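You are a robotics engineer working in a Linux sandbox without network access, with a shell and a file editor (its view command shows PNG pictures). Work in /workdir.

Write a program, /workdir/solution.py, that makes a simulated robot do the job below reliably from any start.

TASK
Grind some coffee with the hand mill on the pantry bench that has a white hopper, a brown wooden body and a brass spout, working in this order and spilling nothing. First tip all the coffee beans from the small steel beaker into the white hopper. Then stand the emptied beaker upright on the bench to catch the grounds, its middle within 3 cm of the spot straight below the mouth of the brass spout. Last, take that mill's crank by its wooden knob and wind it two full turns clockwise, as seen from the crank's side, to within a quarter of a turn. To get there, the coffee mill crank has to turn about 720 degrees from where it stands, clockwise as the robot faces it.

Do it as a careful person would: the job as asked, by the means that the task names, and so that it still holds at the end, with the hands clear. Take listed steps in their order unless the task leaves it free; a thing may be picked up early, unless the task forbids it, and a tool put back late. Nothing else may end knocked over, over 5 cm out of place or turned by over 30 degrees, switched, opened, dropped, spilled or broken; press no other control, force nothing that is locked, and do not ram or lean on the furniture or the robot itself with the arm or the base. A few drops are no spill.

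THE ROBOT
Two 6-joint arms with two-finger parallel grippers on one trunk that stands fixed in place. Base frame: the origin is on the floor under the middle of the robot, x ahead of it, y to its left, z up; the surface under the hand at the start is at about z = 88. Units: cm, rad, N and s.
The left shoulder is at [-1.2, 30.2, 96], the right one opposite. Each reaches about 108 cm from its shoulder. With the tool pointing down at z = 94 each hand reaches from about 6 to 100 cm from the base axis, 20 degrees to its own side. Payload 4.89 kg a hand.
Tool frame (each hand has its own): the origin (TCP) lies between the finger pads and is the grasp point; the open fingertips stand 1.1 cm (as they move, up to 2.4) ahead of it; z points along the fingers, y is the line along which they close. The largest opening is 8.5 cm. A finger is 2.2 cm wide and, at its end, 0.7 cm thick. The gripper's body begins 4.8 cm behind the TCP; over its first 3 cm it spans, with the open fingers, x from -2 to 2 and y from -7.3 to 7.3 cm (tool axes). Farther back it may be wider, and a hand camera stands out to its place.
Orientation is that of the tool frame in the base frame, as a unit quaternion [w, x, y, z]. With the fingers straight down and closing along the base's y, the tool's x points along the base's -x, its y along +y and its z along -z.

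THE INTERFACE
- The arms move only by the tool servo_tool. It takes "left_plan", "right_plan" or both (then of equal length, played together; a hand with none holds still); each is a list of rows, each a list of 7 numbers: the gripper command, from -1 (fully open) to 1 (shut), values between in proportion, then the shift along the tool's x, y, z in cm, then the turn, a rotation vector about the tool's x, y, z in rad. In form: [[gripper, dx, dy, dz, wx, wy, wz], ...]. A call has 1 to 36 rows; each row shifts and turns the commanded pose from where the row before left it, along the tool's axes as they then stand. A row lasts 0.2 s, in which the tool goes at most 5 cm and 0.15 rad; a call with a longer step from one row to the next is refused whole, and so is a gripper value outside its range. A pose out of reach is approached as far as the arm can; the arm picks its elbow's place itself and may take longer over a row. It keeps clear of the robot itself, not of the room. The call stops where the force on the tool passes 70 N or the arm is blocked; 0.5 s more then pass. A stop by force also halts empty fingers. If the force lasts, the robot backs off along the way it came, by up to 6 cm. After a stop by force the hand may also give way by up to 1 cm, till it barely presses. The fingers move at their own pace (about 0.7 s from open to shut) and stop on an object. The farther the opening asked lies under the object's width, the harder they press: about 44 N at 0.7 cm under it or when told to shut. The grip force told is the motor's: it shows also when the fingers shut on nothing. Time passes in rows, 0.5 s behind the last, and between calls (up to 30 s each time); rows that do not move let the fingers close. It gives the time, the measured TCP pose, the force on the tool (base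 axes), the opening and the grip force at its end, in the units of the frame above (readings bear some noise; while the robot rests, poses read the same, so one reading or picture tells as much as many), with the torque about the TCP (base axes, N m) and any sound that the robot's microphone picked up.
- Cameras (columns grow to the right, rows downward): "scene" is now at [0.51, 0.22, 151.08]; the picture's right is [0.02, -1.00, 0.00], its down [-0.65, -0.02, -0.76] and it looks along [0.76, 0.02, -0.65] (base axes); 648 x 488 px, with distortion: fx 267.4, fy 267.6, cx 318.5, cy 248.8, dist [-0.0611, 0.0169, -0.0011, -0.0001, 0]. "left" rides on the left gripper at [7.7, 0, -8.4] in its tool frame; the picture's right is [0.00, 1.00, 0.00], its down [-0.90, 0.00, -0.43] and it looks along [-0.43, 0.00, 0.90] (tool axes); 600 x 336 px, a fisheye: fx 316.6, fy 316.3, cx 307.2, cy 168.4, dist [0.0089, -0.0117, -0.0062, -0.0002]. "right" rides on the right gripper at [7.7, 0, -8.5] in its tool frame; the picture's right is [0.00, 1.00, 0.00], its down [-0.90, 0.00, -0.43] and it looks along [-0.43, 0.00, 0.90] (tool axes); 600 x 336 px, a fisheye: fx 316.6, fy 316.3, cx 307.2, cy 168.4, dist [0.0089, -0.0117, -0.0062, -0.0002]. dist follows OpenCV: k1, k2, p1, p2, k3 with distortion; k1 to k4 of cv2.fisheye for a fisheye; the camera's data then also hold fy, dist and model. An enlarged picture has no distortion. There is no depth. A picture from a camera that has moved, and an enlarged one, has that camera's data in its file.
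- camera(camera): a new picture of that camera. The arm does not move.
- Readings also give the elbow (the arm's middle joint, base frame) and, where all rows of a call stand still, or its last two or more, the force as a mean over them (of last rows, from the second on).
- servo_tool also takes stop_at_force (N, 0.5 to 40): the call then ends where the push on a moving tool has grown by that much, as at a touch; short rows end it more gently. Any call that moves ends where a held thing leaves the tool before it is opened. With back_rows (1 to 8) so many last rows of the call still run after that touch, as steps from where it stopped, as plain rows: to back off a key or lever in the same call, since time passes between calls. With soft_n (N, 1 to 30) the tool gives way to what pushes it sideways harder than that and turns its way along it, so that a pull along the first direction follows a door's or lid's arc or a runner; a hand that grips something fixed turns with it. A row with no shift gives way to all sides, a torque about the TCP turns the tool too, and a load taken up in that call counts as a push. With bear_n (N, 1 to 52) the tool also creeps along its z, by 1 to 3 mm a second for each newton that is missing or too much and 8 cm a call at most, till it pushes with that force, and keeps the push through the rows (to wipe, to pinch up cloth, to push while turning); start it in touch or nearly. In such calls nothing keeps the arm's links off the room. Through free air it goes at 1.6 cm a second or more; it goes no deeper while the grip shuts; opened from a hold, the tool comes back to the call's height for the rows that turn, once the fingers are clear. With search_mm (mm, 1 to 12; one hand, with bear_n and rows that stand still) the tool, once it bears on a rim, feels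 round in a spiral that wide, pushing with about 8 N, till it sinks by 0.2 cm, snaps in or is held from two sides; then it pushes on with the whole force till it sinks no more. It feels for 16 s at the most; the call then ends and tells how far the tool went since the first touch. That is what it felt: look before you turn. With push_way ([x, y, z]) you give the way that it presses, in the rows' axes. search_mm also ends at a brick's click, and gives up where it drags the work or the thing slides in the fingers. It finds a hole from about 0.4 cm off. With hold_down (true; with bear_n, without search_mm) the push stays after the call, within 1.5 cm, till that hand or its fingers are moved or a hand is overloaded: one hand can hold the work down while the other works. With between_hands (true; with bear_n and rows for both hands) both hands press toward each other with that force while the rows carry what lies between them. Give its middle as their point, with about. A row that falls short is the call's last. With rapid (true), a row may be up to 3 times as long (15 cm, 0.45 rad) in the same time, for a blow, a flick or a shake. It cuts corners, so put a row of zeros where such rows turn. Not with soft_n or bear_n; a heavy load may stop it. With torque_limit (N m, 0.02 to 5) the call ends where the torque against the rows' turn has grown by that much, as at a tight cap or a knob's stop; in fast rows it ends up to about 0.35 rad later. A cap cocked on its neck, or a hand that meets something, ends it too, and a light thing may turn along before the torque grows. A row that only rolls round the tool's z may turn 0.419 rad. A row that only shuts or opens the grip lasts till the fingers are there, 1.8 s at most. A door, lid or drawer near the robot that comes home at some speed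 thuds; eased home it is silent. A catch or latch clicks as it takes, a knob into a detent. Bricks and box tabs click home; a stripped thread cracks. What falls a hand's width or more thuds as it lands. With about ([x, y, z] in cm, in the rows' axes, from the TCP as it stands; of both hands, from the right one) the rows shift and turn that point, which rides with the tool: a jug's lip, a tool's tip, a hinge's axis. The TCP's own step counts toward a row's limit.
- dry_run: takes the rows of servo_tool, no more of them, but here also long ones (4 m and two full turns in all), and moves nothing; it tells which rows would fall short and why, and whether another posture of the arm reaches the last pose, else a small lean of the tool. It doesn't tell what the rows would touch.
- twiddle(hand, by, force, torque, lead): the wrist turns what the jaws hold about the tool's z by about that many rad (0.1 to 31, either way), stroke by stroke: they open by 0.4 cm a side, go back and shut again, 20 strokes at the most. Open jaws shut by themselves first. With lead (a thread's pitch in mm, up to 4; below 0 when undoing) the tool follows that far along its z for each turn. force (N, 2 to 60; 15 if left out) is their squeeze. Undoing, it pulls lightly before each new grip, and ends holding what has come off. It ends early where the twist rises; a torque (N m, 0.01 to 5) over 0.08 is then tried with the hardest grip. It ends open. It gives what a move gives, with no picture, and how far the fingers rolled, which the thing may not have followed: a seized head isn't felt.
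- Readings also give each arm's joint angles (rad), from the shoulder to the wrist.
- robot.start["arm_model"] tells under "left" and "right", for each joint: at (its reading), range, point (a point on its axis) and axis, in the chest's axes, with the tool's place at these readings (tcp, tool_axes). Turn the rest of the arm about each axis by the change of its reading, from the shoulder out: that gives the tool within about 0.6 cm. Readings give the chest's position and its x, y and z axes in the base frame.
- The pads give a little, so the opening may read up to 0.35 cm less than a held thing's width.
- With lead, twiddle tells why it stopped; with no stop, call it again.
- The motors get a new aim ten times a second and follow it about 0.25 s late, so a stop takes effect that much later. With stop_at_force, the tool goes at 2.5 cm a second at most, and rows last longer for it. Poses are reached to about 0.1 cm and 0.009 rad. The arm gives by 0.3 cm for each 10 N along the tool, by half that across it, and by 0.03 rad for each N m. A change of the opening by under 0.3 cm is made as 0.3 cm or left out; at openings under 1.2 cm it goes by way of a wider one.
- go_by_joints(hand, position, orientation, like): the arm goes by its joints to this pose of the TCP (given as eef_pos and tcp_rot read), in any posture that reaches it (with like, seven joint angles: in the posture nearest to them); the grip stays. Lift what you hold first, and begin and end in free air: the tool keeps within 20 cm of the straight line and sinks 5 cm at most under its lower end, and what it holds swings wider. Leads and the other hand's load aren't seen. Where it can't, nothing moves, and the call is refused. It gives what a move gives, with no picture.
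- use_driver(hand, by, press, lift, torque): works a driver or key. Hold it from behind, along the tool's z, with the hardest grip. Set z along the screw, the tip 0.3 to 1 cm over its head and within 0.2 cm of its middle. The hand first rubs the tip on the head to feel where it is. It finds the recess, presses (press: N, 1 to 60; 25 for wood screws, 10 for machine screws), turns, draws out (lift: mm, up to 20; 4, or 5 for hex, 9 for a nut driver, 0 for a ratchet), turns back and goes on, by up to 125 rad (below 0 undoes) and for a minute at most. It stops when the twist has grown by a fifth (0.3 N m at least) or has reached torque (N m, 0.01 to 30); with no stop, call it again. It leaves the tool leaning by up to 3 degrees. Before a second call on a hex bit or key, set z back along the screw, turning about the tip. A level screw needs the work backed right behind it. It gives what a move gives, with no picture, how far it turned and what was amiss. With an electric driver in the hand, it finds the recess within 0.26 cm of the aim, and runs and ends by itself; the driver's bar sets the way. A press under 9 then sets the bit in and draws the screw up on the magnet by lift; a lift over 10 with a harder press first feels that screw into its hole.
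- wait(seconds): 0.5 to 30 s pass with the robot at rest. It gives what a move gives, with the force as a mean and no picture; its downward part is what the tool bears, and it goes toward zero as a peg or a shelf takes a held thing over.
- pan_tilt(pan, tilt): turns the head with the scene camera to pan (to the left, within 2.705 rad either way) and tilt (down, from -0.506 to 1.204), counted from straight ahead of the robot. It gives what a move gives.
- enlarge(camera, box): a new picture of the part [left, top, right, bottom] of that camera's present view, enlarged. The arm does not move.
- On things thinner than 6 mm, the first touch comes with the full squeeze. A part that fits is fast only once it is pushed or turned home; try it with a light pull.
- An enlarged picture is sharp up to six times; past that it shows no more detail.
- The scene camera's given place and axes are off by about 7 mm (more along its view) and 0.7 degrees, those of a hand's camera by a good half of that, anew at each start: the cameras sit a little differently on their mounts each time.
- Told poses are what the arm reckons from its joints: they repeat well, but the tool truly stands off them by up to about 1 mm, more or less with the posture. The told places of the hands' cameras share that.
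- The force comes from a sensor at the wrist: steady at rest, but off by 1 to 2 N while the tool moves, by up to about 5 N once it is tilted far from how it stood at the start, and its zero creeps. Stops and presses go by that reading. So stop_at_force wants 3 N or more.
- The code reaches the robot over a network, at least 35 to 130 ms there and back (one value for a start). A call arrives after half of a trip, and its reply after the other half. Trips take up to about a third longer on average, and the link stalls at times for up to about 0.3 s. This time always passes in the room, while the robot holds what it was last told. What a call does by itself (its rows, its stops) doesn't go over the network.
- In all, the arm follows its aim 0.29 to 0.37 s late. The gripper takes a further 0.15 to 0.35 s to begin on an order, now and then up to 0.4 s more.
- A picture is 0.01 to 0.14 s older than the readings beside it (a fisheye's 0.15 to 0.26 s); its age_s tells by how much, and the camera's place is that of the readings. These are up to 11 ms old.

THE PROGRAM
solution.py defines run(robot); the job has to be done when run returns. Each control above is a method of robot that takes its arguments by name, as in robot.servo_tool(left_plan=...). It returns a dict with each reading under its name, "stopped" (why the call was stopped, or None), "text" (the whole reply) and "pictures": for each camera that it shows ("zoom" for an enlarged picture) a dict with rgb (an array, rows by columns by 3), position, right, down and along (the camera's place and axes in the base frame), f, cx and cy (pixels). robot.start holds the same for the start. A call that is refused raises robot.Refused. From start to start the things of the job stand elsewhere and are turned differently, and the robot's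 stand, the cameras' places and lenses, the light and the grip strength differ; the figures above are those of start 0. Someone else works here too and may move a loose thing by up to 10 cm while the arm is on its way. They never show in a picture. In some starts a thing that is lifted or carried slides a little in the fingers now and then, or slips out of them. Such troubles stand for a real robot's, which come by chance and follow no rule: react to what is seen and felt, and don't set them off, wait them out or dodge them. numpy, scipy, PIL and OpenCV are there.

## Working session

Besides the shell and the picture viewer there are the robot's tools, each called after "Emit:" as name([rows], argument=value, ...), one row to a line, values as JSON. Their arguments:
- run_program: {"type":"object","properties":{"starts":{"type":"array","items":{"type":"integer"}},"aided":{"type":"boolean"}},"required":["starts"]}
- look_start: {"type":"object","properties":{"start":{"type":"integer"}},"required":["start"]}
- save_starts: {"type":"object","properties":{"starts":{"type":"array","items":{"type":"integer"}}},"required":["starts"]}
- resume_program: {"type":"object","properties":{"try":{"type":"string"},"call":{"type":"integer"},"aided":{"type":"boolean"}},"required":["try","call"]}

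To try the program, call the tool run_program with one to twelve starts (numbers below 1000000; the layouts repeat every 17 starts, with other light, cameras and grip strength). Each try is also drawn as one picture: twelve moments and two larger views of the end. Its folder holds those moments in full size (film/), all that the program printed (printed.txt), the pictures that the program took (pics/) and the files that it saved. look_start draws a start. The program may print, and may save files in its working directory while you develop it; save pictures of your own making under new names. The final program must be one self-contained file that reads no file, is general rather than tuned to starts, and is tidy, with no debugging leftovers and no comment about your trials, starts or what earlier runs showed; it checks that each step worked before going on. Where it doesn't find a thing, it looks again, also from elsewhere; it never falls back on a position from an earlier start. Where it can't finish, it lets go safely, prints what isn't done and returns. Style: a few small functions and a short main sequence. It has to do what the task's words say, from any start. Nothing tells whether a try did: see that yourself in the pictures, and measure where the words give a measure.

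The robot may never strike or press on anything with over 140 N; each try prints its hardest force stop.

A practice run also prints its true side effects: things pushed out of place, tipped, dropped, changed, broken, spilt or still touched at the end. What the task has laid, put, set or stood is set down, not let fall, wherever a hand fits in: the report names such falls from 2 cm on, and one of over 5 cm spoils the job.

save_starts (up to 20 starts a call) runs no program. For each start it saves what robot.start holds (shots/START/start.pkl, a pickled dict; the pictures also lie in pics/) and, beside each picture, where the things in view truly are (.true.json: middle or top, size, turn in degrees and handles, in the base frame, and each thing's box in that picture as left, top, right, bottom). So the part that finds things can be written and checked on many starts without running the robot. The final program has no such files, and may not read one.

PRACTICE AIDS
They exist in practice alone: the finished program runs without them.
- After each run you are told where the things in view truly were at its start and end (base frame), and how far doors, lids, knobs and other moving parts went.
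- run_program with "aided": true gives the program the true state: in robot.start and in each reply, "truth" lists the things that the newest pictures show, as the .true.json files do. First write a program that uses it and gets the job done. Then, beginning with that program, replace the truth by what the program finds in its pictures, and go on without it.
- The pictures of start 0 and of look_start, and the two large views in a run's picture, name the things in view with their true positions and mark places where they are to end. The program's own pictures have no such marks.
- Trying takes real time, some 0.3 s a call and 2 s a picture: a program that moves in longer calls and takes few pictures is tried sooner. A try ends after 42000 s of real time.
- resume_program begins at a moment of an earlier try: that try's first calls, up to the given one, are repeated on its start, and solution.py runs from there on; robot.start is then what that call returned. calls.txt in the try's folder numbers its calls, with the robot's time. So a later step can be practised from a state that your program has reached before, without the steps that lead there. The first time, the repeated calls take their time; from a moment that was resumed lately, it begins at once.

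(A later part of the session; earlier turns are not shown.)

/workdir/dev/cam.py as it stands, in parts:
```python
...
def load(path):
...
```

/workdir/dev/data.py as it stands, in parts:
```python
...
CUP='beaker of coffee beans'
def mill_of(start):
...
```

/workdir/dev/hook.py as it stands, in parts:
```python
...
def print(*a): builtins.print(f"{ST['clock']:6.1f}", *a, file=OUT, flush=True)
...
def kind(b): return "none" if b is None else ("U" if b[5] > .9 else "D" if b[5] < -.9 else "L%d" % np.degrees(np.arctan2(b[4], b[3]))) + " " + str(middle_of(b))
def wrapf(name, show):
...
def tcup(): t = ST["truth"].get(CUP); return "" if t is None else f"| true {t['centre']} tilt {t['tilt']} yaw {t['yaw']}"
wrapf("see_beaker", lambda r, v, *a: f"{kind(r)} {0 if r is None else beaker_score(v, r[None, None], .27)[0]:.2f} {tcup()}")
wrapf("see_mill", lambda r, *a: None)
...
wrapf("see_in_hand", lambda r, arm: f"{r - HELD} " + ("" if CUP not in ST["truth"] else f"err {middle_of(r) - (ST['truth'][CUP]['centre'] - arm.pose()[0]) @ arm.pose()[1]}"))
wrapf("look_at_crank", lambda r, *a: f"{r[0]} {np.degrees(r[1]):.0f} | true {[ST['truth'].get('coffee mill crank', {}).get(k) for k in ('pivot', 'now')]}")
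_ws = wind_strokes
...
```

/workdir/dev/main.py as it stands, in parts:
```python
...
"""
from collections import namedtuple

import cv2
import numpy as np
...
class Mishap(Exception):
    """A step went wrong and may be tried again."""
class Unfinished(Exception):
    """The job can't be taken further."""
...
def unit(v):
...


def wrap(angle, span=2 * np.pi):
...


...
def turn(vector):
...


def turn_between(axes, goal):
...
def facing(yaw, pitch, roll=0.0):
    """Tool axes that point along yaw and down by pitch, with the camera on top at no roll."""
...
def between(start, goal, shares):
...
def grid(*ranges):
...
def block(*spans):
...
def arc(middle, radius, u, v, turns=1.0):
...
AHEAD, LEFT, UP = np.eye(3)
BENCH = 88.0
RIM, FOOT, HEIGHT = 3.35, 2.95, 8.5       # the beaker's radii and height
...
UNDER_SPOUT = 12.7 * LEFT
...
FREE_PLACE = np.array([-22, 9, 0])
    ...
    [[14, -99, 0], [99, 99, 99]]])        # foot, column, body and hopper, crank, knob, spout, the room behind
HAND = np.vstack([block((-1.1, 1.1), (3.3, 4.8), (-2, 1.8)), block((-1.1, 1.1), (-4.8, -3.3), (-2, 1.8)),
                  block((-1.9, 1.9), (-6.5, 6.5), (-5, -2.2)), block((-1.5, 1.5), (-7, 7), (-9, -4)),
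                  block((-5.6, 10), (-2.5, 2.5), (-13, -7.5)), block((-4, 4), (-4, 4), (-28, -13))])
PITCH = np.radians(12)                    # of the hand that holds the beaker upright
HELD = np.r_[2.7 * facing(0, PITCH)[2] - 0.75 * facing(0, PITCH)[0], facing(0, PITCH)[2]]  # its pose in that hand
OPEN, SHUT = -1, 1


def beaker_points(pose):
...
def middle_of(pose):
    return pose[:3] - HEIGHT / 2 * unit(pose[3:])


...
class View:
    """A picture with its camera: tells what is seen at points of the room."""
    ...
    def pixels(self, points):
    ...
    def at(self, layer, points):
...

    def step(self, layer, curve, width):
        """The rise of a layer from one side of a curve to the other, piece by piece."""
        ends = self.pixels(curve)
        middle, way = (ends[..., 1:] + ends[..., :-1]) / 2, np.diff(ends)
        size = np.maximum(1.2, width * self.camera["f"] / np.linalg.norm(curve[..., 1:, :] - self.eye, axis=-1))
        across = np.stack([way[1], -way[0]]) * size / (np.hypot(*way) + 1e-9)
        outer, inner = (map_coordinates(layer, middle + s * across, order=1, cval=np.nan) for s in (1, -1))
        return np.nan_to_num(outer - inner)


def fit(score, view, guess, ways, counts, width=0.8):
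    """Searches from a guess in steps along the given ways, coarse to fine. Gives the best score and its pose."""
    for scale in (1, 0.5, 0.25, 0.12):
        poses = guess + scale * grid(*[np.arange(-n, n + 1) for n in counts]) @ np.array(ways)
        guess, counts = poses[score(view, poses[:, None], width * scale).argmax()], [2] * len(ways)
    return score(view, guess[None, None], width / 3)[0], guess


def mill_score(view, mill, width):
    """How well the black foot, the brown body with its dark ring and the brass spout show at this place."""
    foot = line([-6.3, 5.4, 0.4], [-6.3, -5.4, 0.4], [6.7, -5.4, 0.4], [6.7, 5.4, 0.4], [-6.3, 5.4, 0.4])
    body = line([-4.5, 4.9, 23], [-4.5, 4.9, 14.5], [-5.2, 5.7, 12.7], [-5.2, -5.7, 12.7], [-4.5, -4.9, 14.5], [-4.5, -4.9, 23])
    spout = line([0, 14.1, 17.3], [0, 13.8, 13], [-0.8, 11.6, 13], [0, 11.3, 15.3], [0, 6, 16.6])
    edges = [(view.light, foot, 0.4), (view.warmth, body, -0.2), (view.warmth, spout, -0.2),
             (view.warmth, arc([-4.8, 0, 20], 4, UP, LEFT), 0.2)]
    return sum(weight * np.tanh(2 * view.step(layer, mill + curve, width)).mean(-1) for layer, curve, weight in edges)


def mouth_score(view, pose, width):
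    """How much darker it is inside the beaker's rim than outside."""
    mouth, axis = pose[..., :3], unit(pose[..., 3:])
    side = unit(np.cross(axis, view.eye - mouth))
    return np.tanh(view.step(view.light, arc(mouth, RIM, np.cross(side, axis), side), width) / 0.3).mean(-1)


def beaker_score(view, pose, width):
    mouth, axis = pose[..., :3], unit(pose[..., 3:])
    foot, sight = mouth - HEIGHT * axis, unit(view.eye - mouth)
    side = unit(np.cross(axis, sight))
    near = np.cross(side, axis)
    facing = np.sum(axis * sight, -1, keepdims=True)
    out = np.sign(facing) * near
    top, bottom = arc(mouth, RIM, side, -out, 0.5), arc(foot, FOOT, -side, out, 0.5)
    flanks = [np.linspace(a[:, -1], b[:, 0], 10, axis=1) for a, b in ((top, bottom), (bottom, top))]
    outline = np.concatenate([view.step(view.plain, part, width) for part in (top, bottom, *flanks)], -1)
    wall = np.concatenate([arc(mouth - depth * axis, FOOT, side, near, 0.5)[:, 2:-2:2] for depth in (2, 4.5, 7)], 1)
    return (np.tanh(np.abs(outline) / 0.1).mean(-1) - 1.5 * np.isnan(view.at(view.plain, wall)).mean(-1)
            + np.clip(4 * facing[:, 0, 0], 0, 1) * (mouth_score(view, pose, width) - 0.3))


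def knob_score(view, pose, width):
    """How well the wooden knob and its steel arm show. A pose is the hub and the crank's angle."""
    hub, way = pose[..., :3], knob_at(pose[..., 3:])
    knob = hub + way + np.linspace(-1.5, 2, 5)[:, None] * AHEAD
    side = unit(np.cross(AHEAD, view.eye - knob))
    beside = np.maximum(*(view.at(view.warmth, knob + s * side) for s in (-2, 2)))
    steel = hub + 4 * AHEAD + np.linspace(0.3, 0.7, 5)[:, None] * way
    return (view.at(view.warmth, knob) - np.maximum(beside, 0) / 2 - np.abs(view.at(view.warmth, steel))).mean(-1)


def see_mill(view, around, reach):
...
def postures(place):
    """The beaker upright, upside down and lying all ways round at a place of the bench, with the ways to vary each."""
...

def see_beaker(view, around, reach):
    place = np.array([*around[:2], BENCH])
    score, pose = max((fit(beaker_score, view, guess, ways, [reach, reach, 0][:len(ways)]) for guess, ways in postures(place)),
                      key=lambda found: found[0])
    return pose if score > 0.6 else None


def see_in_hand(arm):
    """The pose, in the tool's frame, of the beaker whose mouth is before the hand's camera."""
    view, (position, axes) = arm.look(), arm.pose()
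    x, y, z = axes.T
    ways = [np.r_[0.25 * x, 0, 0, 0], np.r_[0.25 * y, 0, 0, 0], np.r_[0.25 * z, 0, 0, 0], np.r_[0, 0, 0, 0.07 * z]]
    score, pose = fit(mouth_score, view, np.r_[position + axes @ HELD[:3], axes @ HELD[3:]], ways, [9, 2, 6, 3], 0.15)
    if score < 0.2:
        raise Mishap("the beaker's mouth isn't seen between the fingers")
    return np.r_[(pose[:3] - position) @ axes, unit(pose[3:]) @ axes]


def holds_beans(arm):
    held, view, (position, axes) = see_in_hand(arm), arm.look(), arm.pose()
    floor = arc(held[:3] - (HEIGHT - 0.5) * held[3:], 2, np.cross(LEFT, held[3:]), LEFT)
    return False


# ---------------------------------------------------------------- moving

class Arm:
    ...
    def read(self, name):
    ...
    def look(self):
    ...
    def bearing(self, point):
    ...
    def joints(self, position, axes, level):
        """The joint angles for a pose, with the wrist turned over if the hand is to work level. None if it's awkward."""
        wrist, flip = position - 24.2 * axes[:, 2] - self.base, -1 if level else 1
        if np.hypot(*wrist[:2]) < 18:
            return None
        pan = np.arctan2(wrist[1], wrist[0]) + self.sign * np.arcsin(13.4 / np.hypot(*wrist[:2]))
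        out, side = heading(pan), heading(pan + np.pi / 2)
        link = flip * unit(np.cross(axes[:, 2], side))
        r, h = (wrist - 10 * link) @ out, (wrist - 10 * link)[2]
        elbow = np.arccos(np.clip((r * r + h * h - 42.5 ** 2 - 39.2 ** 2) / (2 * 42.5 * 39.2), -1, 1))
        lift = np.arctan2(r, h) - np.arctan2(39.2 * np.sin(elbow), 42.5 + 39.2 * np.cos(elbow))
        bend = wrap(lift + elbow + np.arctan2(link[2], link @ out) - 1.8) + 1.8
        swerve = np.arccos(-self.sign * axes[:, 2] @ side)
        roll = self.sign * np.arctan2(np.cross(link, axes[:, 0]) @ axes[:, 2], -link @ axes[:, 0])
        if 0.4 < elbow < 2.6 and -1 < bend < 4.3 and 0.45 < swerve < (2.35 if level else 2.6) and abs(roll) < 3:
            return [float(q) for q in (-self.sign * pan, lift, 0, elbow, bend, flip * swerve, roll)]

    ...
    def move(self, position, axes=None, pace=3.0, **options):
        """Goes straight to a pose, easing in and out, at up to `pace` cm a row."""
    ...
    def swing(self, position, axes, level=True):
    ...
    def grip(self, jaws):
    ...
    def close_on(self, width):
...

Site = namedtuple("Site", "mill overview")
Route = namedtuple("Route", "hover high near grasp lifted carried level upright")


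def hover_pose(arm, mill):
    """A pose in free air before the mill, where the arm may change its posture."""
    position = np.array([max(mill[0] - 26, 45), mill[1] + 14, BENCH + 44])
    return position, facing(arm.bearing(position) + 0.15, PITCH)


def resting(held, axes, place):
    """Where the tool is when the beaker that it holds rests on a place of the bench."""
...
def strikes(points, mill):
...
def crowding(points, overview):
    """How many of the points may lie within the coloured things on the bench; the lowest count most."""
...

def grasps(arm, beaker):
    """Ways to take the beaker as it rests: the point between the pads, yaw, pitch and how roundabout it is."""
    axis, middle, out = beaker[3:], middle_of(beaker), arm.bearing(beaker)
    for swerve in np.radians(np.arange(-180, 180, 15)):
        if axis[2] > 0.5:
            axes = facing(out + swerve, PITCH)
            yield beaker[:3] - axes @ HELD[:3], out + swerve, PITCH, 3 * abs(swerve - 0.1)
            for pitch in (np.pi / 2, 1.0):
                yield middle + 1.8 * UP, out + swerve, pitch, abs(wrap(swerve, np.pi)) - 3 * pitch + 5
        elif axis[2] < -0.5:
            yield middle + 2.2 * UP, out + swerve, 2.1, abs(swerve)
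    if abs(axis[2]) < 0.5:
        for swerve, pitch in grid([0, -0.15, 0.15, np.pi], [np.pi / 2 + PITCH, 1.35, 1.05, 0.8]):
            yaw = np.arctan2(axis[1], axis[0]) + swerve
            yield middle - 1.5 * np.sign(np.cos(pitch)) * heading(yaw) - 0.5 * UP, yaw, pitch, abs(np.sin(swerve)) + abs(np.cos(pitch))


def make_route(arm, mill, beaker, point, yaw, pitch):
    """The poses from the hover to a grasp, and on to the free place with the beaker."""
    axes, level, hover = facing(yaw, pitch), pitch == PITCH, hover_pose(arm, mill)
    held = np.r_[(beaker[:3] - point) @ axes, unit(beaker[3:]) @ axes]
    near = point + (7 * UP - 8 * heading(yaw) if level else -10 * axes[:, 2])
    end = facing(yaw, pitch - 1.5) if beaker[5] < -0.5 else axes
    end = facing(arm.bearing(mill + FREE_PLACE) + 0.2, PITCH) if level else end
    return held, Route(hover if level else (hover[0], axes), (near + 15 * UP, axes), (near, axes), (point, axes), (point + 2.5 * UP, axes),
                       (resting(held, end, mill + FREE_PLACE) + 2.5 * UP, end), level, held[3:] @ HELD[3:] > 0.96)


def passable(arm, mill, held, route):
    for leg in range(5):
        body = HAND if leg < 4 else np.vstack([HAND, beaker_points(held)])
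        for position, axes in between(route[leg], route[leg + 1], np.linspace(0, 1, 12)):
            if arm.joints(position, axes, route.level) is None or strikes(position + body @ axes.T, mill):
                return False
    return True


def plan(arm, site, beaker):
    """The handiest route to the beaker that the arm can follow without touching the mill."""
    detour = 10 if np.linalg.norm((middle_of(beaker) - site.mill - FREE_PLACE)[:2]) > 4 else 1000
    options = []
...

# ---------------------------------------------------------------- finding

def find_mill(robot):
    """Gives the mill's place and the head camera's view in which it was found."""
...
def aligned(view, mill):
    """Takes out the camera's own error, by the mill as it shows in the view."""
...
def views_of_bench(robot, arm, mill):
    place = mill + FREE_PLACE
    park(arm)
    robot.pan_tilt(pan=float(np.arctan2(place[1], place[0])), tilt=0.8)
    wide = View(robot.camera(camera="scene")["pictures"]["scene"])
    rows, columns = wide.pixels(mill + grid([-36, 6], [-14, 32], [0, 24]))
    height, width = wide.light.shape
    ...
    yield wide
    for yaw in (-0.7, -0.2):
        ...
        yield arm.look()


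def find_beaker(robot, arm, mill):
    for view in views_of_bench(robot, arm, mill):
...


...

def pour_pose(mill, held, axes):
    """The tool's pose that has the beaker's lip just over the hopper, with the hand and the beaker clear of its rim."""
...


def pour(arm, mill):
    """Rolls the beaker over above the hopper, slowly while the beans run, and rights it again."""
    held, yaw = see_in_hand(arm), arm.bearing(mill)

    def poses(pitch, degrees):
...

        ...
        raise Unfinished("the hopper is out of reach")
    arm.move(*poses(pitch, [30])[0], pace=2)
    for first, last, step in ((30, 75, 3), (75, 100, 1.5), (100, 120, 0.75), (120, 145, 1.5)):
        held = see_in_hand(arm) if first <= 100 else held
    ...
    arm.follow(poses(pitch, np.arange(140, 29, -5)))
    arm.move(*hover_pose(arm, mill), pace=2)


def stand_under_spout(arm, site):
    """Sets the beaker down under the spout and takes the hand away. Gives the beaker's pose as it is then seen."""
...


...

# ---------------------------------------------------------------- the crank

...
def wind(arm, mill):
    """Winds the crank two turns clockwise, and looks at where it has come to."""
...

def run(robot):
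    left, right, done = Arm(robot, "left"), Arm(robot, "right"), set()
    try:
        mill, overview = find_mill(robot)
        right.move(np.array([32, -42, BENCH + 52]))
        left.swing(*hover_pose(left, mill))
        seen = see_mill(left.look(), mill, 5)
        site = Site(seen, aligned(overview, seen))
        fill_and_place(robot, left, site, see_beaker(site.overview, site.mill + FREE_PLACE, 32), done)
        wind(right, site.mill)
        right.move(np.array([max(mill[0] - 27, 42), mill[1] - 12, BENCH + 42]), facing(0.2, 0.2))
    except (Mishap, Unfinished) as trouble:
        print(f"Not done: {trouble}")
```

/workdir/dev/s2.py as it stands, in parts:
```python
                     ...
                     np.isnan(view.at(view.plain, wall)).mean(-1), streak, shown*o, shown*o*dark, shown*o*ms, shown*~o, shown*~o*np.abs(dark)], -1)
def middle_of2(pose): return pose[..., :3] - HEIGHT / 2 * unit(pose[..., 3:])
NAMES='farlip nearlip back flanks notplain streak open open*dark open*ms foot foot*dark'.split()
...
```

```bash
cd /workdir && python3 - <<'EOF'
import sys; sys.path.insert(0,'dev')
from data import *
for s in (0,1,10,13,3):
    T=json.load(open(f'shots/{s}/pics/000_scene.true.json')); T=T if isinstance(T,list) else T['things']; m=mill_of(s)
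    print(s,m[:2],[(x['name'][:10],(np.array(x['centre'])-m).round(0).tolist(),x.get('size')) for x in T if x.get('centre') and x['name']!='coffee mill' and np.linalg.norm((np.array(x['centre'])-m)[:2])<48])
EOF
python3 - <<'EOF'
import re
s=open('/workdir/dev/main.py').read()

# ---- seeing
a=s.index("    def step(self, layer, curve, width):"); b=s.index("def fit(")
s=s[:a]+'''    def steps(self, layer, curve, width):
        """The rise of a layer across a curve and along it, piece by piece."""
        ends = self.pixels(curve)
        middle, way = (ends[..., 1:] + ends[..., :-1]) / 2, np.diff(ends)
        size = np.maximum(1.2, width * self.camera["f"] / np.linalg.norm(curve[..., 1:, :] - self.eye, axis=-1))
        along = way * size / (np.hypot(*way) + 1e-9)
        for shift in (np.stack([along[1], -along[0]]), along):
            after, before = (map_coordinates(layer, middle + s * shift, order=1, cval=np.nan) for s in (1, -1))
            yield np.nan_to_num(after - before)

    def rise(self, layer, curve, width, full):
        return np.tanh(next(self.steps(layer, curve, width)) / full).mean(-1)

    def edge(self, curve, width):
        """How well the picture's edges run along a curve."""
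        across, along = np.square(list(self.steps(self.light, curve, width)))
        return ((across - along) / (across + along + 0.004)).mean(-1)


'''+s[b:]
s=s.replace("sum(weight * np.tanh(2 * view.step(layer, mill + curve, width)).mean(-1) for","sum(weight * view.rise(layer, mill + curve, width, 0.5) for")
s=s.replace("return np.tanh(view.step(view.light, arc(mouth, RIM, np.cross(side, axis), side), width) / 0.3).mean(-1)","return view.rise(view.light, arc(mouth, RIM, np.cross(side, axis), side), width, 0.3)")
a=s.index("def beaker_score("); b=s.index("def knob_score(")
s=s[:a]+'''def beaker_cues(view, pose, width):
    mouth, axis = pose[..., :3], unit(pose[..., 3:])
    sight = view.eye - middle_of(pose)
    side, ahead = unit(np.cross(axis, sight)), np.sum(axis * sight, -1, keepdims=True)

    def ring(depth, turns=0.5, inset=0.0):
        share = np.where(ahead > 0, depth, 1 - depth)
        return arc(mouth - share * HEIGHT * axis, RIM + share * (FOOT - RIM) - inset, side, np.cross(side, axis), turns)

    lines = np.linspace(ring(0), ring(1), 8, axis=2)
    wall, streaks = lines[:, 2:-2:2, 1:-1:2].reshape(len(pose), -1, 3), view.edge(lines[:, 3:-3:2, 1:-1], width).mean(-1)
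    shown = np.clip(5 * (np.abs(ahead[:, 0, 0]) - HEIGHT / 2) / np.linalg.norm(sight[:, 0], axis=-1) - 0.3, 0, 1)
    dark = np.tanh((np.median(view.at(view.light, wall), -1, keepdims=True) - view.at(view.light, ring(0, 1, 0.7))) / 0.4).mean(-1)
    lips, is_mouth = view.edge(ring(0, 1), width), ahead[:, 0, 0] > 0
    return np.stack([lips, lips * shown, view.edge(ring(1), width), view.edge(lines[:, [0, -1]], width).mean(-1),
                     np.isnan(view.at(view.plain, wall)).mean(-1), streaks, shown * is_mouth, shown * is_mouth * dark,
                     shown * is_mouth * mouth_score(view, pose, width), shown * ~is_mouth, shown * ~is_mouth * np.abs(dark)], -1)


WEIGHTS = np.array([0.15, 0.12, 0.17, 0.4, -0.5, 0.25, -0.25, 0.17, 0.17, 0.05, -0.25])


def beaker_score(view, pose, width):
    return beaker_cues(view, pose, width) @ WEIGHTS


'''+s[b:]
s=s.replace("    return pose[:3] - HEIGHT / 2 * unit(pose[3:])","    return pose[..., :3] - HEIGHT / 2 * unit(pose[..., 3:])")
a=s.index("def see_beaker("); b=s.index("def see_in_hand(")
s=s[:a]+'''def see_beaker(view, around, reach):
    """Gives the score and the pose of what looks most like the beaker near a place."""
    place = np.array([*around[:2], BENCH])
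    return max((fit(beaker_score, view, guess, ways, [reach, reach, 0][:len(ways)]) for guess, ways in postures(place)),
               key=lambda found: found[0])


'''+s[b:]
a=s.index("def holds_beans("); b=s.index("# ---------------------------------------------------------------- moving")
s=s[:a]+'''def holds_beans(arm):
    """Whether the inside of the held beaker shows brown."""
    held, view, (position, axes) = see_in_hand(arm), arm.look(), arm.pose()
    inside = np.vstack([arc(held[:3], radius, LEFT, np.cross(held[3:], LEFT)) for radius in (0.8, 1.6, 2.4)])
    return view.at(view.warmth, position + inside @ axes.T).mean() > 0.05


'''+s[b:]
s=s.replace("""        if 0.4 < elbow < 2.6 and -1 < bend < 4.3 and 0.45 < swerve < (2.35 if level else 2.6) and abs(roll) < 3:
""","""        in_range = 0.4 < elbow < 2.6 and -1 < bend < 4.3 and 0.45 < swerve < (2.35 if level else 2.6) and abs(roll) < 3
        if in_range and self.base[2] + h > BENCH + 7.5:
""")

# ---- planning and the rest of the beaker's part
a=s.index('Site = namedtuple'); b=s.index("def hover_pose(")
s=s[:a]+'''Site = namedtuple("Site", "mill overview")
Route = namedtuple("Route", "level hover high near grasp carry")


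'''+s[b:]
a=s.index("def grasps("); b=s.index("# ---------------------------------------------------------------- finding")
s=s[:a]+'''def grasps(arm, beaker):
    """Ways to take the beaker as it rests: how roundabout each is, whether the hand is level, and the tool's pose."""
    axis, middle, out = unit(beaker[3:]), middle_of(beaker), arm.bearing(beaker)
    for swerve in np.radians(np.arange(-180, 180, 15)):
        if axis[2] > 0.5:
            axes = facing(out + swerve, PITCH)
            yield 3 * abs(swerve - 0.1) - 10, True, (beaker[:3] - axes @ HELD[:3], axes)
            for pitch in (np.pi / 2, 1.0):
                yield abs(wrap(swerve, np.pi)) - 3 * pitch + 5, False, (middle + 1.8 * UP, facing(out + swerve, pitch))
        elif axis[2] < -0.5:
            yield abs(wrap(swerve, np.pi)), False, (middle + 2 * UP, facing(out + swerve, LEANING))
    if abs(axis[2]) < 0.5:
        for side, pitch, bank in grid([0, np.pi], [LEANING, np.pi / 2, 1.15, 0.8, 0.55], [0, -0.3, 0.3]):
            axes = turn(bank * axis) @ facing(np.arctan2(axis[1], axis[0]) + side, pitch)
            point = middle + 1.6 * axis * np.clip(-3 * axes[:, 2] @ axis, -1, 1) - (0.5 - 1.5 * abs(bank)) * UP
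            yield 5 * abs(bank) + abs(np.cos(pitch)) - 5 * (side == 0 and pitch == LEANING), False, (point, axes)


def passable(arm, mill, level, poses, load=()):
    """Whether the arm can go straight from pose to pose without touching the mill or the bench."""
    body, last = np.vstack([HAND, *load]), None
    for start, goal in zip(poses, poses[1:]):
        for position, axes in between(start, goal, np.linspace(0, 1, 14)):
            joints = arm.joints(position, axes, level)
            if joints is None or abs(joints[-1] - (last or joints)[-1]) > 1 or strikes(position + body @ axes.T, mill):
                return False
            last = joints
    return True


def ends(arm, place, level, held, axes):
    """Ways to hold the beaker for setting it down at a place, those first that stand it upright."""
    out, pitch = arm.bearing(place), np.arctan2(-held[5], held[3])
    if level:
        return [facing(out + 0.2, PITCH)]
    options = [facing(out + swerve, pitch + quarter * np.pi / 2) for swerve, quarter in grid(np.radians(np.arange(0, 360, 20)), range(4))]
    return sorted((end for end in options if end[2, 2] < -0.4),
                  key=lambda end: end @ held[3:] @ [1, 0, -5] + 0.3 * np.linalg.norm(turn_between(axes, end)))


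def plan(arm, site, beaker):
    """The handiest route from the hover to a grasp of the beaker, and on with it to just over the free place."""
    place, hover = site.mill + FREE_PLACE, hover_pose(arm, site.mill)
    there = np.linalg.norm((middle_of(beaker) - place)[:2]) < 4
    options = [(cost - 99 * (level and there) + crowding(pose[0] + HAND @ pose[1].T, site.overview), level, pose)
               for cost, level, pose in grasps(arm, beaker)]
    for _, level, (point, axes) in sorted(options, key=lambda option: option[0]):
        near = point - 10 * axes[:, 2] + level * (2 * axes[:, 2] + 5.3 * UP)
        way_in = [hover if level else (hover[0], axes), (near + 15 * UP, axes), (near, axes), (point, axes)]
        if not passable(arm, site.mill, level, way_in[::-1]):
            continue
        held = np.r_[(beaker[:3] - point) @ axes, unit(beaker[3:]) @ axes]
        for end in ends(arm, place, level, held, axes)[:18]:
            over = resting(held, end, place) + 3 * UP
            for lift in (5, 1.5):
                carry = [(point + lift * UP, axes), (over + UP, end if level else axes), (over, end)]
                if passable(arm, site.mill, level, [(point + UP / 2, axes), *carry], [beaker_points(held)]):
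                    return Route(level, *way_in, carry)
    raise Unfinished("the hand can't get at the beaker")


'''+s[b:]
s=s.replace("OPEN, SHUT = -1, 1","LEANING = np.radians(122)                 # the pitch of a grasp from which a lying beaker can be stood up\nOPEN, SHUT = -1, 1")
s=s.replace("mill + grid([-36, 6], [-14, 32], [0, 24])","mill + grid([-36, 6], [-16, 38], [0, 24])")
a=s.index("def find_beaker("); b=s.index("def pour_pose(")
s=s[:a]+'''def find_beaker(views, mill):
    """Looks through the views till one shows the beaker plainly; else takes the best that any has shown."""
    best = 0.35, None
    for view in views:
        best = max(best, see_beaker(aligned(view, mill), mill + FREE_PLACE, 32), key=lambda found: found[0])
        if best[0] > 0.6:
            break
    if best[1] is None:
        raise Unfinished("the beaker wasn't found")
    return best[1]


# ---------------------------------------------------------------- the beaker

def approach(arm, site, beaker):
    """Brings the open fingers before the beaker, following it if it is seen elsewhere. Gives the route to take it."""
    route = plan(arm, site, beaker)
    for _ in range(3):
        arm.swing(*route.hover, route.level)
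        arm.move(*route.high)
        arm.move(*route.near)
        score, beaker = see_beaker(arm.look(), middle_of(beaker), 12)
        if score < 0.35:
            break
        last, route = route, plan(arm, site, beaker)
        if last.level == route.level and np.linalg.norm(turn_between(last.near[1], route.near[1])) < 0.6 and np.linalg.norm(last.near[0] - route.near[0]) < 6:
            arm.move(*route.near)
            return route
        arm.move(*last.high)
        arm.move(*last.hover)
    raise Mishap("the beaker isn't where it was seen")


def pick_up(arm, site, beaker):
    """Takes the beaker to just over the free place. Tells whether it is in the level hand, ready for use."""
    route = approach(arm, site, beaker)
    if arm.move(*route.grasp, pace=0.8, stop_at_force=10):
        raise Mishap("the hand met something on its way to the beaker")
    if route.level and np.linalg.norm((see_in_hand(arm) - HELD)[:3]) > 1.5:
        raise Mishap("the beaker isn't between the fingers")
    arm.close_on(2 * RIM - 0.25)
    for pose in route.carry:
        arm.move(*pose, pace=2)
    return route.level


'''+s[b:]
s=s.replace('''    held, yaw = see_in_hand(arm), arm.bearing(mill)
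''','''    low, held, yaw = arm.pose(), see_in_hand(arm), arm.bearing(mill)
''')
s=s.replace('''    arm.move(*poses(pitch, [30])[0], pace=2)
''','''    arm.move(*hover_pose(arm, mill))
    arm.move(*poses(pitch, [30])[0], pace=2)
''')
s=s.replace('''    arm.move(*hover_pose(arm, mill), pace=2)


def stand''','''    arm.move(*hover_pose(arm, mill))
    arm.move(*low)


def stand''')
a=s.index("def stand_under_spout("); b=s.index("# ---------------------------------------------------------------- the crank")
s=s[:a]+'''def bring_under_spout(arm, site):
    spot = site.mill + UNDER_SPOUT
    axes = plan(arm, site, np.r_[spot + HEIGHT * UP, UP]).grasp[1]
    arm.move(resting(see_in_hand(arm), axes, spot) + 2.2 * UP, axes, pace=2)


def stands_under_spout(beaker, mill):
    return beaker[5] > 0.9 and np.linalg.norm((beaker[:3] - mill - UNDER_SPOUT)[:2]) < 2


def let_go(arm, mill):
    """Sets down what the left hand holds, opens it and takes it up out of the way."""
    hover = hover_pose(arm, mill)
    if arm.holding and arm.pose()[0][2] > BENCH + 14:
        arm.move(*hover)
        arm.move(mill + FREE_PLACE + 10 * UP)
    if arm.holding:
        arm.move(np.array([*arm.pose()[0][:2], BENCH]), pace=0.4, stop_at_force=4)
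    arm.grip(OPEN)
    position, axes = arm.pose()
    if np.linalg.norm(position - hover[0]) > 10:
        position = position - 9 * axes[:, 2]
        arm.move(position, pace=1.5)
        arm.move(np.array([*position[:2], max(position[2], BENCH + 28)]))
        arm.move(hover[0])


def fill_and_place(robot, arm, site, to_do):
    """Pours the beans and stands the beaker under the spout, going on from wherever each round leaves it."""
    views = views_of_bench(robot, arm, site.mill)
    beaker = find_beaker(chain([site.overview], views), site.mill)
    for _ in range(12):
        try:
            if pick_up(arm, site, beaker):
                for _ in range(2 * (POUR in to_do)):
                    pour(arm, site.mill)
                    if not holds_beans(arm):
                        to_do.remove(POUR)
                        break
                if POUR in to_do:
                    raise Unfinished("beans stay in the beaker")
                bring_under_spout(arm, site)
        except Mishap as mishap:
            print(f"Trying again: {mishap}")
        let_go(arm, site.mill)
        beaker = find_beaker(views_of_bench(robot, arm, site.mill), site.mill)
        if POUR not in to_do and stands_under_spout(beaker, site.mill):
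            return to_do.remove(PLACE)
    raise Unfinished("the beaker kept getting away")


'''+s[b:]
s=s.replace("from collections import namedtuple\n","from collections import namedtuple\nfrom itertools import chain\n")
s=s.replace("OPEN, SHUT = -1, 1\n",'OPEN, SHUT = -1, 1\nPOUR, PLACE, WIND = "tipping the beans into the hopper", "standing the beaker under the spout", "winding the crank"\n')
s=s[:s.index("def run(robot):")]+'''def run(robot):
    left, right, to_do = Arm(robot, "left"), Arm(robot, "right"), [POUR, PLACE, WIND]
    try:
        mill, overview = find_mill(robot)
        right.move(np.array([32, -42, BENCH + 52]))
        left.swing(*hover_pose(left, mill))
        seen = see_mill(left.look(), mill, 5)
        mill = mill if seen is None else seen
        fill_and_place(robot, left, Site(mill, aligned(overview, mill)), to_do)
        wind(right, mill)
        right.move(np.array([max(mill[0] - 27, 42), mill[1] - 12, BENCH + 42]), facing(0.2, 0.2))
    except (Mishap, Unfinished) as trouble:
        print(f"Stopped because {trouble}. Not done: {', '.join(to_do)}.")
'''
open('/workdir/dev/main.py','w').write(s)
EOF
cat > dev/t4.py <<'EOF'
import sys,time; sys.path.insert(0,'dev')
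from data import *; import main as M; from main import *
np.set_printoptions(precision=2,suppress=True,linewidth=200)
class Rb: pass
def setup(s):
    r=Rb(); r.start=pickle.load(open(f'shots/{s}/start.pkl','rb')); m=mill_of(s)
    return Arm(r,'left'),Site(m,aligned(View(r.start['pictures']['scene']),m))
def result(arm,site,b):
    try: r=plan(arm,site,b)
    except Unfinished: return None,None
    return r,r.carry[-1][1]@r.grasp[1].T@unit(b[3:])
def info(arm,site,b):
    r,a=result(arm,site,b)
    if r is None: return 'NONE'
    z=r.grasp[1][:,2]; y=r.grasp[1][:,1]; yaw=np.arctan2(y[0],-y[1])
    return f"{'L' if r.level else 'T'}{'+' if a[2]>.9 else '-'} dyaw {np.degrees(wrap(yaw-arm.bearing(b))):4.0f} lift {(r.carry[0][0]-r.grasp[0])[2]:.0f} crowd {crowding(r.grasp[0]+HAND@r.grasp[1].T,site.overview):.1f}"
if __name__=='__main__':
  for s in range(17):
    arm,site=setup(s); t=time.time(); sc,b=see_beaker(site.overview,site.mill+FREE_PLACE,32)
    T=json.load(open(f'shots/{s}/pics/000_scene.true.json')); T=T if isinstance(T,list) else T['things']; c=[x for x in T if x['name']==CUP][0]['centre']
    print(s,round(sc,2),(middle_of(b)-c)[:2],info(arm,site,b),'| free',info(arm,site,np.r_[site.mill+FREE_PLACE+HEIGHT*UP,UP]),'| spot',info(arm,site,np.r_[site.mill+UNDER_SPOUT+HEIGHT*UP,UP]),round(time.time()-t,1))
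EOF
OMP_NUM_THREADS=1 python3 dev/t4.py
```

```text
0 [ 65. -15.] [('beaker of ', [-34.0, 28.0, 4.0], [6.8, 6.6, 8.5]), ('coffee mil', [-11.0, 0.0, 14.0], None)]
1 [75. -5.] [('beaker of ', [-27.0, 32.0, 4.0], [6.8, 6.6, 8.5]), ('coffee mil', [-11.0, 0.0, 14.0], None)]
10 [ 60. -10.] [('beaker of ', [-30.0, 16.0, 4.0], [6.8, 6.6, 8.5]), ('coffee mil', [-11.0, 0.0, 14.0], None), ('burger pre', [6.0, 45.0, 35.0], None)]
13 [ 70. -10.] [('beaker of ', [-38.0, -2.0, 4.0], [6.8, 6.6, 8.5]), ('coffee mil', [-11.0, 0.0, 14.0], None)]
3 [ 80. -10.] [('beaker of ', [-24.0, 17.0, 4.0], [6.8, 6.6, 8.5]), ('coffee mil', [-11.0, 0.0, 14.0], None)]
0 0.62 [-0.35  0.38] T+ dyaw -180 lift 5 crowd 0.0 | free L+ dyaw    0 lift 5 crowd 0.0 | spot L+ dyaw    0 lift 2 crowd 0.0 3.6
1 0.54 [-0.42  0.5 ] L+ dyaw   30 lift 5 crowd 3.4 | free L+ dyaw    0 lift 5 crowd 0.0 | spot L+ dyaw    0 lift 2 crowd 0.0 3.3
2 0.8 [ 0.8  -0.37] L+ dyaw   15 lift 5 crowd 1.0 | free L+ dyaw    0 lift 5 crowd 0.0 | spot L+ dyaw    0 lift 2 crowd 0.0 3.3
3 0.69 [-0.2   0.02] L+ dyaw    0 lift 5 crowd 0.0 | free L+ dyaw    0 lift 5 crowd 0.0 | spot L+ dyaw    0 lift 2 crowd 0.0 3.2
4 0.63 [-0.38 -0.25] L+ dyaw   15 lift 5 crowd 0.1 | free L+ dyaw    0 lift 5 crowd 0.0 | spot L+ dyaw    0 lift 2 crowd 0.0 3.1
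5 0.64 [-0.48 -0.2 ] L+ dyaw   15 lift 5 crowd 0.0 | free L+ dyaw    0 lift 5 crowd 0.0 | spot L+ dyaw    0 lift 2 crowd 0.0 3.0
6 0.6 [0.   0.07] L+ dyaw    0 lift 5 crowd 0.0 | free L+ dyaw    0 lift 5 crowd 0.0 | spot L+ dyaw   15 lift 2 crowd 0.2 3.1
7 0.68 [-0.8   0.35] L+ dyaw    0 lift 5 crowd 0.0 | free L+ dyaw    0 lift 5 crowd 0.0 | spot L+ dyaw    0 lift 2 crowd 0.0 3.2
8 0.61 [-0.97  0.2 ] L+ dyaw    0 lift 5 crowd 0.0 | free L+ dyaw    0 lift 5 crowd 0.0 | spot L+ dyaw    0 lift 2 crowd 0.0 3.1
9 0.65 [-1.   -0.18] L+ dyaw    0 lift 5 crowd 0.0 | free L+ dyaw    0 lift 5 crowd 0.0 | spot L+ dyaw    0 lift 2 crowd 0.0 3.1
10 0.67 [-0.32  0.08] L+ dyaw   30 lift 5 crowd 0.4 | free L+ dyaw    0 lift 5 crowd 0.0 | spot L+ dyaw    0 lift 2 crowd 0.0 3.1
11 0.67 [ 0.42 -0.2 ] L+ dyaw   15 lift 5 crowd 0.0 | free L+ dyaw    0 lift 5 crowd 0.0 | spot L+ dyaw    0 lift 2 crowd 0.0 3.1
12 0.63 [ 0.65 -0.08] L+ dyaw    0 lift 5 crowd 0.3 | free L+ dyaw    0 lift 5 crowd 0.0 | spot L+ dyaw    0 lift 2 crowd 0.2 3.1
13 0.88 [-0.37  0.28] L+ dyaw    0 lift 5 crowd 0.4 | free L+ dyaw    0 lift 5 crowd 0.0 | spot L+ dyaw    0 lift 2 crowd 0.0 3.2
14 0.64 [-0.25  0.12] L+ dyaw    0 lift 5 crowd 0.0 | free L+ dyaw    0 lift 5 crowd 0.0 | spot L+ dyaw    0 lift 2 crowd 0.0 3.1
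15 0.62 [-0.47  0.03] L+ dyaw   30 lift 5 crowd 0.6 | free L+ dyaw    0 lift 5 crowd 0.0 | spot L+ dyaw    0 lift 2 crowd 0.0 3.0
16 0.59 [0.55 0.3 ] L+ dyaw   30 lift 5 crowd 0.3 | free L+ dyaw    0 lift 5 crowd 0.0 | spot L+ dyaw    0 lift 2 crowd 0.0 3.1
```

```bash
cd /workdir && python3 - <<'EOF'
s=open('/workdir/dev/main.py').read()
a=s.index("def ends("); b=s.index("# ---------------------------------------------------------------- finding")
s=s[:a]+'''def end_poses(arm, place, held, axes):
    """Ways to set the held beaker on a place: upright if it can be, else with its mouth toward the robot."""
    pitches = np.arctan2(-held[5], held[3]) + np.arange(4) * np.pi / 2
    ends = [facing(yaw, pitch) for yaw, pitch in grid(np.radians(np.arange(0, 360, 20)), pitches[np.sin(pitches) > 0.4])]
    ends.sort(key=lambda end: end @ held[3:] @ [1, 0, -5] + 0.3 * np.linalg.norm(turn_between(axes, end)))
    return [(resting(held, end, place) + UP / 2, end) for end in ends]


def way_out(arm, mill, level, beaker, point, axes):
    """The poses that carry the beaker from a grasp to just over the free place, or None."""
    place, held = mill + FREE_PLACE, np.r_[(beaker[:3] - point) @ axes, unit(beaker[3:]) @ axes]
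    load, upright = [beaker_points(held)], facing(arm.bearing(place) + 0.2, PITCH)
    over = resting(held, upright if level else axes, place) + 5 * UP, upright if level else axes
    for lift in (5, 1.5):
        lifted = point + lift * UP, axes
        if passable(arm, mill, level, [(point + UP / 2, axes), lifted, over], load):
            if level:
                return [lifted, over]
            for rest, end in end_poses(arm, place, held, axes):
                if passable(arm, mill, level, [(rest, end), (rest + 2.5 * UP, end), over], load):
                    return [lifted, over, (rest + 2.5 * UP, end)]


def plan(arm, site, beaker):
    """The handiest route from the hover to a grasp of the beaker, and on with it."""
    hover, there = hover_pose(arm, site.mill), np.linalg.norm((middle_of(beaker) - site.mill - FREE_PLACE)[:2]) < 4
    options = [(cost - 99 * (level and there) + crowding(pose[0] + HAND @ pose[1].T, site.overview), level, pose)
               for cost, level, pose in grasps(arm, beaker)]
    for _, level, (point, axes) in sorted(options, key=lambda option: option[0]):
        near = point + (5.3 * UP - 8 * axes[:, 2] if level else -10 * axes[:, 2])
        way_in = [hover if level else (hover[0], axes), (near + 15 * UP, axes), (near, axes), (point, axes)]
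        carry = passable(arm, site.mill, level, way_in[::-1]) and way_out(arm, site.mill, level, beaker, point, axes)
        if carry:
            return Route(level, *way_in, carry)
    raise Unfinished("the hand can't get at the beaker")


'''+s[b:]
s=s.replace("def end_poses(arm, place,","def end_poses(place,").replace("end_poses(arm, place,","end_poses(place,")
open('/workdir/dev/main.py','w').write(s)
EOF
cat > dev/t5.py <<'EOF'
import sys; sys.path.insert(0,'dev')
from t4 import *
from multiprocessing import Pool
s=int(sys.argv[1]); arm,site=setup(s)
def row(y):
    out=''; T=0
    for x in range(-34,7,4):
        p=site.mill+[x,y,0]; ps=[g for g,w in postures(p)]
        for g in ps[:2]+ps[2::3]:
            if strikes(beaker_points(g)*[1,1,0]+[0,0,89]+0,site.mill) : out+='#'; continue
            t=time.time(); i=info(arm,site,g); T=max(T,time.time()-t); out+='X' if i=='NONE' else '+' if i[1]=='+' else '.'
        out+=' '
    return f'{y:3d} {out} {T:.1f}'
if __name__=='__main__':
    print('start',s,site.mill); print('    '+''.join(f'{x:<11d}' for x in range(-34,7,4)))
    with Pool(2) as P:
        for r in P.map(row,range(26,-15,-4)): print(r)
EOF
time OMP_NUM_THREADS=1 python3 dev/t5.py 3; OMP_NUM_THREADS=1 python3 dev/t5.py 0
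```

```text
start 3 [ 80. -10.  88.]
    -34        -30        -26        -22        -18        -14        -10        -6         -2         2          6          
 26 +...++++.. +...++++.. +..+.+++.. +..+.+++.. +..+..++.. +..++.++.. +...+.++.. +...++++.. +...++++.. +..X+++X.. +..X+++X..  0.1
 22 +..+++++.. +..+++++.. +..+.+++.. +..+.+++.. +..+.+++.. +..+++++.. +...++++.. +...++++.. +...++++.. +..X+++X.. +..X+++X..  0.2
 18 +..+++++.. +..+++++.. +..+++++.. +..+++++.. +..+++++.. +..+++++.. +...++++.. +...++++.. +..X+++X.. +.XX++XX.. +XXX++XX..  0.1
 14 +..+++++.. +..+++++.. +..+++++.. +..+++++.. +..+++++.. +..++++... +...+++... +..X+++X.. +X.X+++X.. +XXX+XXX.X XXXX+XXX.X  0.1
 10 +..+++++.. +..+++++.. +..+++++.. +..+++++.. +..++++... +...+++... +..X#++X#. +.X###X### +XX###X### XXX###X### XXX###X###  0.1
  6 +..+++++.. +..+++++.. +..+++++.. +..+++++.. +..++++... +..X+++X.. ###X###X## ########## ########## ########## ##########  0.1
  2 +..+++++.. +..+++++.. +...++++.. +...++++.. XX..++++.. XXXX+++XXX ########## ########## ########## ########## ##########  0.2
 -2 +..+++.+.. +..+++++.. +...++++.. +...++++.. XXX.++++.X XXX.+X++XX ########## ########## ########## ########## ##########  0.2
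 -6 +..+++++.. +...++++.. +...++++.. +..XX++X.. XXXXXX+XXX XXXXXX+XXX #####X###X ########## ########## ########## ##########  0.2
-10 +..++++... +...+++... +..X+++X.. +..XX++XX. +.XXXXXXXX XXXXXXXXXX XXXX#XXX#X XXX###X### XXX###X### XXX###X### XXX###X###  0.3
-14 +...+++... +..X+++X.. +..X+++X.. +..XX++XX. +.XXXXXXXX XXXXXXXXXX XXXXXXXXXX XXXXXXXXXX XXXXXXXXXX XXXXXXXXXX XXXXXXXXXX  0.3
start 0 [ 65. -15.  88.]
    -34        -30        -26        -22        -18        -14        -10        -6         -2         2          6          
 26 +..++..+.. +..+..++.. +..+..++.. +..+.+++.. +..+++++.. +..+++++.. +..+++++.. +...++++.. +...++++.. +..X+++X.. +..X+++X..  0.1
 22 +..++..+.. +..++.++.. +..+++++.. +..+++++.. +..+++++.. +..+++++.. +..+++++.. +...++++.. +...++++.. +..X+++X.. +..X+++X..  0.2
 18 +..+++.+.. +..+++++.. +..+++++.. +..+++++.. +..+++++.. +..+++++.. +..+++++.. +...++++.. +..X+++X.. +.XX++XX.. +XXX++XX..  0.1
 14 +..+++++.. +..+++++.. +..+++++.. +..+++++.. +..+++++.. +..++++... +...+++... +..X+++X.. +X.X+++X.. +XXX+XXX.X +XXX+XXX.X  0.1
 10 +..+++++.. +..+++++.. +..+++++.. +..+++++.. +..++++... +...+++... +..X#++X#. +.X###X### +XX###X### XXX###X### XXX###X###  0.1
  6 +..+++++.. +..+++++.. +..+++++.. +..+++++.. +..++++... +..X+++X.. ###X###X## ########## ########## ########## ##########  0.1
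  2 +..+++++.. +..+++++.. +...++++.. +...++++.. XX..++++.. XX.X+X+XXX ########## ########## ########## ########## ##########  0.2
 -2 +..+++++.. +..+++++.. +...++++.. +...++++.. XXX.++++.X XXXX+X+XXX ########## ########## ########## ########## ##########  0.2
 -6 +..+++++.. +...++++.. +...++++.. +...X+++.. XXXXXX+XXX XXXXXX+XXX #####X###X ########## ########## ########## ##########  0.2
-10 +..+++.... +...+++... +...+++... +..XX++XX. X.XXXXXXXX XXXXXXXXXX XXXX#XXX#X XXX###X### XXX###X### XXX###X### XXX###X###  0.4
-14 +...++.... +...+++... +..X+++X.. +..XX++XX. +.XXXXXXXX XXXXXXXXXX XXXXXXXXXX XXXXXXXXXX XXXXXXXXXX XXXXXXXXXX XXXXXXXXXX  0.4
real	0m25.435s
user	0m49.349s
sys	0m0.053s
```

```bash
cd /workdir && python3 - <<'EOF'
s=open('/workdir/dev/main.py').read()
a=s.index("HAND = np.vstack("); b=s.index("PITCH = np.radians(12)")
s=s[:a]+'''HAND = np.vstack([grid([-1.1, 1.1], [-3.9, 3.9], [1.75]), grid([-1.1, 1.1], [-5, 5], [1.1, -0.5]),
                  block((-1.9, 1.9), (-6.5, 6.5), (-5, -2.2)), block((-1.5, 1.5), (-7, 7), (-9, -4)),
                  block((-5.6, 10), (-2.5, 2.5), (-13, -7.5)), *[arc(-z * UP, 4.3, AHEAD, LEFT)[::2] for z in range(13, 29, 2)]])
'''+s[b:]
a=s.index("        for side, pitch, bank in grid("); b=s.index("def passable(")
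s=s[:a]+'''        for side, pitch, bank in grid([0, np.pi], [LEANING, np.pi / 2, 1.15, 0.8, 0.55], [0, -0.25, 0.25, -0.5, 0.5]):
            axes = turn(bank * axis) @ facing(np.arctan2(axis[1], axis[0]) + side, pitch)
            point = middle + 1.7 * axis * np.clip(-3 * axes[:, 2] @ axis, -1, 1)
            depth = min(0.3, (point[2] + (HAND @ axes[2]).min() - BENCH - 0.35) / np.cos(bank))
            if depth > -0.9:
                cost = 6 * abs(bank) + abs(np.cos(pitch)) - 3 * (side == 0 and pitch == LEANING)
                yield cost, False, (point - depth * turn(bank * axis) @ UP, axes)


'''+s[b:]
s=s.replace('''    for lift in (5, 1.5):
        lifted = point + lift * UP, axes
''','''    for shift in (5 * UP, 1.5 * UP, 2 * UP - 10 * AHEAD):
        lifted = point + shift, axes
''')
s=s.replace('''    if arm.move(*route.grasp, pace=0.8, stop_at_force=10):
        raise Mishap("the hand met something on its way to the beaker")
''','''    arm.move(*route.grasp, pace=0.8, stop_at_force=10)
    if np.linalg.norm(arm.pose()[0] - route.grasp[0]) > 1.2:
        raise Mishap("the hand met something on its way to the beaker")
''')
open('/workdir/dev/main.py','w').write(s)
EOF
time OMP_NUM_THREADS=1 python3 dev/t5.py 3
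```

```text
start 3 [ 80. -10.  88.]
    -34        -30        -26        -22        -18        -14        -10        -6         -2         2          6          
 26 +...++++.. +....+++.. +..+.+++.. +..+.+++.. +..+..++.. +..++.++.. +..++.++.. +..+++++.. +...++++.. +...++++.. +...+++...  0.1
 22 +..+++++.. +..+++++.. +..+.+++.. +..+.+++.. +..+++++.. +..+++++.. +..+++++.. +..+++++.. +...++++.. +...+++... +...+++...  0.1
 18 +..+++++.. +..+++++.. +..+++++.. +..+++++.. +..+++++.. +..+++++.. +..+++++.. +..+++++.. +...+++... +..++++X.. +.XX++XX..  0.1
 14 +..+++++.. +..+++++.. +..+++++.. +..+++++.. +..+++++.. +..+++++.. +...++++.. +...++++.. +X.X+++X.. +XXX+XXX.X XXXX+XXX.X  0.1
 10 +..+++++.. +..+++++.. +..+++++.. +..+++++.. +..+++++.. +..++++... +...#++.#. +..###+### +XX###X### XXX###X### XXX###X###  0.1
  6 +..+++++.. +..+++++.. +..+++++.. +..+++++.. +..++++... +..++++... ###X###X## ########## ########## ########## ##########  0.1
  2 +..+++++.. +..+++++.. +..+++++.. +...++++.. +...++++.. XX.X+++X.. ########## ########## ########## ########## ##########  0.1
 -2 +..+++.+.. +..+++++.. +..+++++.. +...++++.. +...++++.. XX..+X++.X ########## ########## ########## ########## ##########  0.1
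 -6 +..+++.+.. +..+++++.. +..+++++.. +....+++.. +....+++.. XX..XX++XX #####X###X ########## ########## ########## ##########  0.1
-10 +..+++++.. +..+++++.. +...++++.. +...++++.. +....+++.. +....+++.X +..X#++X#X XXX###X### XXX###X### XXX###X### XXX###X###  0.1
-14 +..+++++.. +..+++++.. +...++++.. +...+++... +...+++... +....++... +....++.X. XXXXXXXXXX XXXXXXXXXX XXXXXXXXXX XXXXXXXXXX  0.2
real	0m23.433s
user	0m44.888s
sys	0m0.058s
```

```bash
cd /workdir && python3 - <<'EOF'
s=open('dev/hook.py').read()
a=s.index('wrapf("see_beaker"'); b=s.index('wrapf("look_at_crank"')
s=s[:a]+'''wrapf("see_beaker", lambda r, v, *a: f"{kind(r[1])} {r[0]:.2f} {tcup()}")
def _plan(r, arm, site, b):
    z = r.grasp[1][:, 2]; end = r.carry[-1][1] @ r.grasp[1].T @ unit(b[3:])
    return f"level {r.level} at {r.grasp[0] - site.mill} z {z} bank {r.grasp[1][2, 1]:.2f} shift {r.carry[0][0] - r.grasp[0]} end z {r.carry[-1][1][:, 2]} axis {end}"
wrapf("plan", _plan)
wrapf("holds_beans", lambda r, *a: str(r))
'''+s[b:]
open('dev/hook.py','w').write(s)
open('dev/drops.py','w').write('''
# ---- practice of the recovery: the emptied beaker is let fall on purpose a few times
DROPS = [4]; _bring = bring_under_spout
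def bring_under_spout(arm, site):
    if not DROPS[0]: return _bring(arm, site)
    DROPS[0] -= 1
    rng = np.random.default_rng(int(ST["clock"] * 1000))
    p = site.mill + [rng.uniform(-21, -13), rng.uniform(8, 16), rng.uniform(14, 30)]
    arm.move(site.mill + FREE_PLACE + 18 * UP)
    arm.move(p, facing(arm.bearing(p) + 0.2, PITCH + 0.1, rng.choice([-1, 1]) * rng.uniform(0.5, 2.2)))
    print("DROP from", p - site.mill); arm.grip(OPEN)
    raise Mishap("dropped for practice")
''')
m=open('dev/main.py').read()
open('solution.py','w').write(m.replace("range(12)","range(30)")+s+open('dev/drops.py').read())
EOF
python3 -c "import ast;ast.parse(open('/workdir/solution.py').read())"
```

```text
(no output)
```

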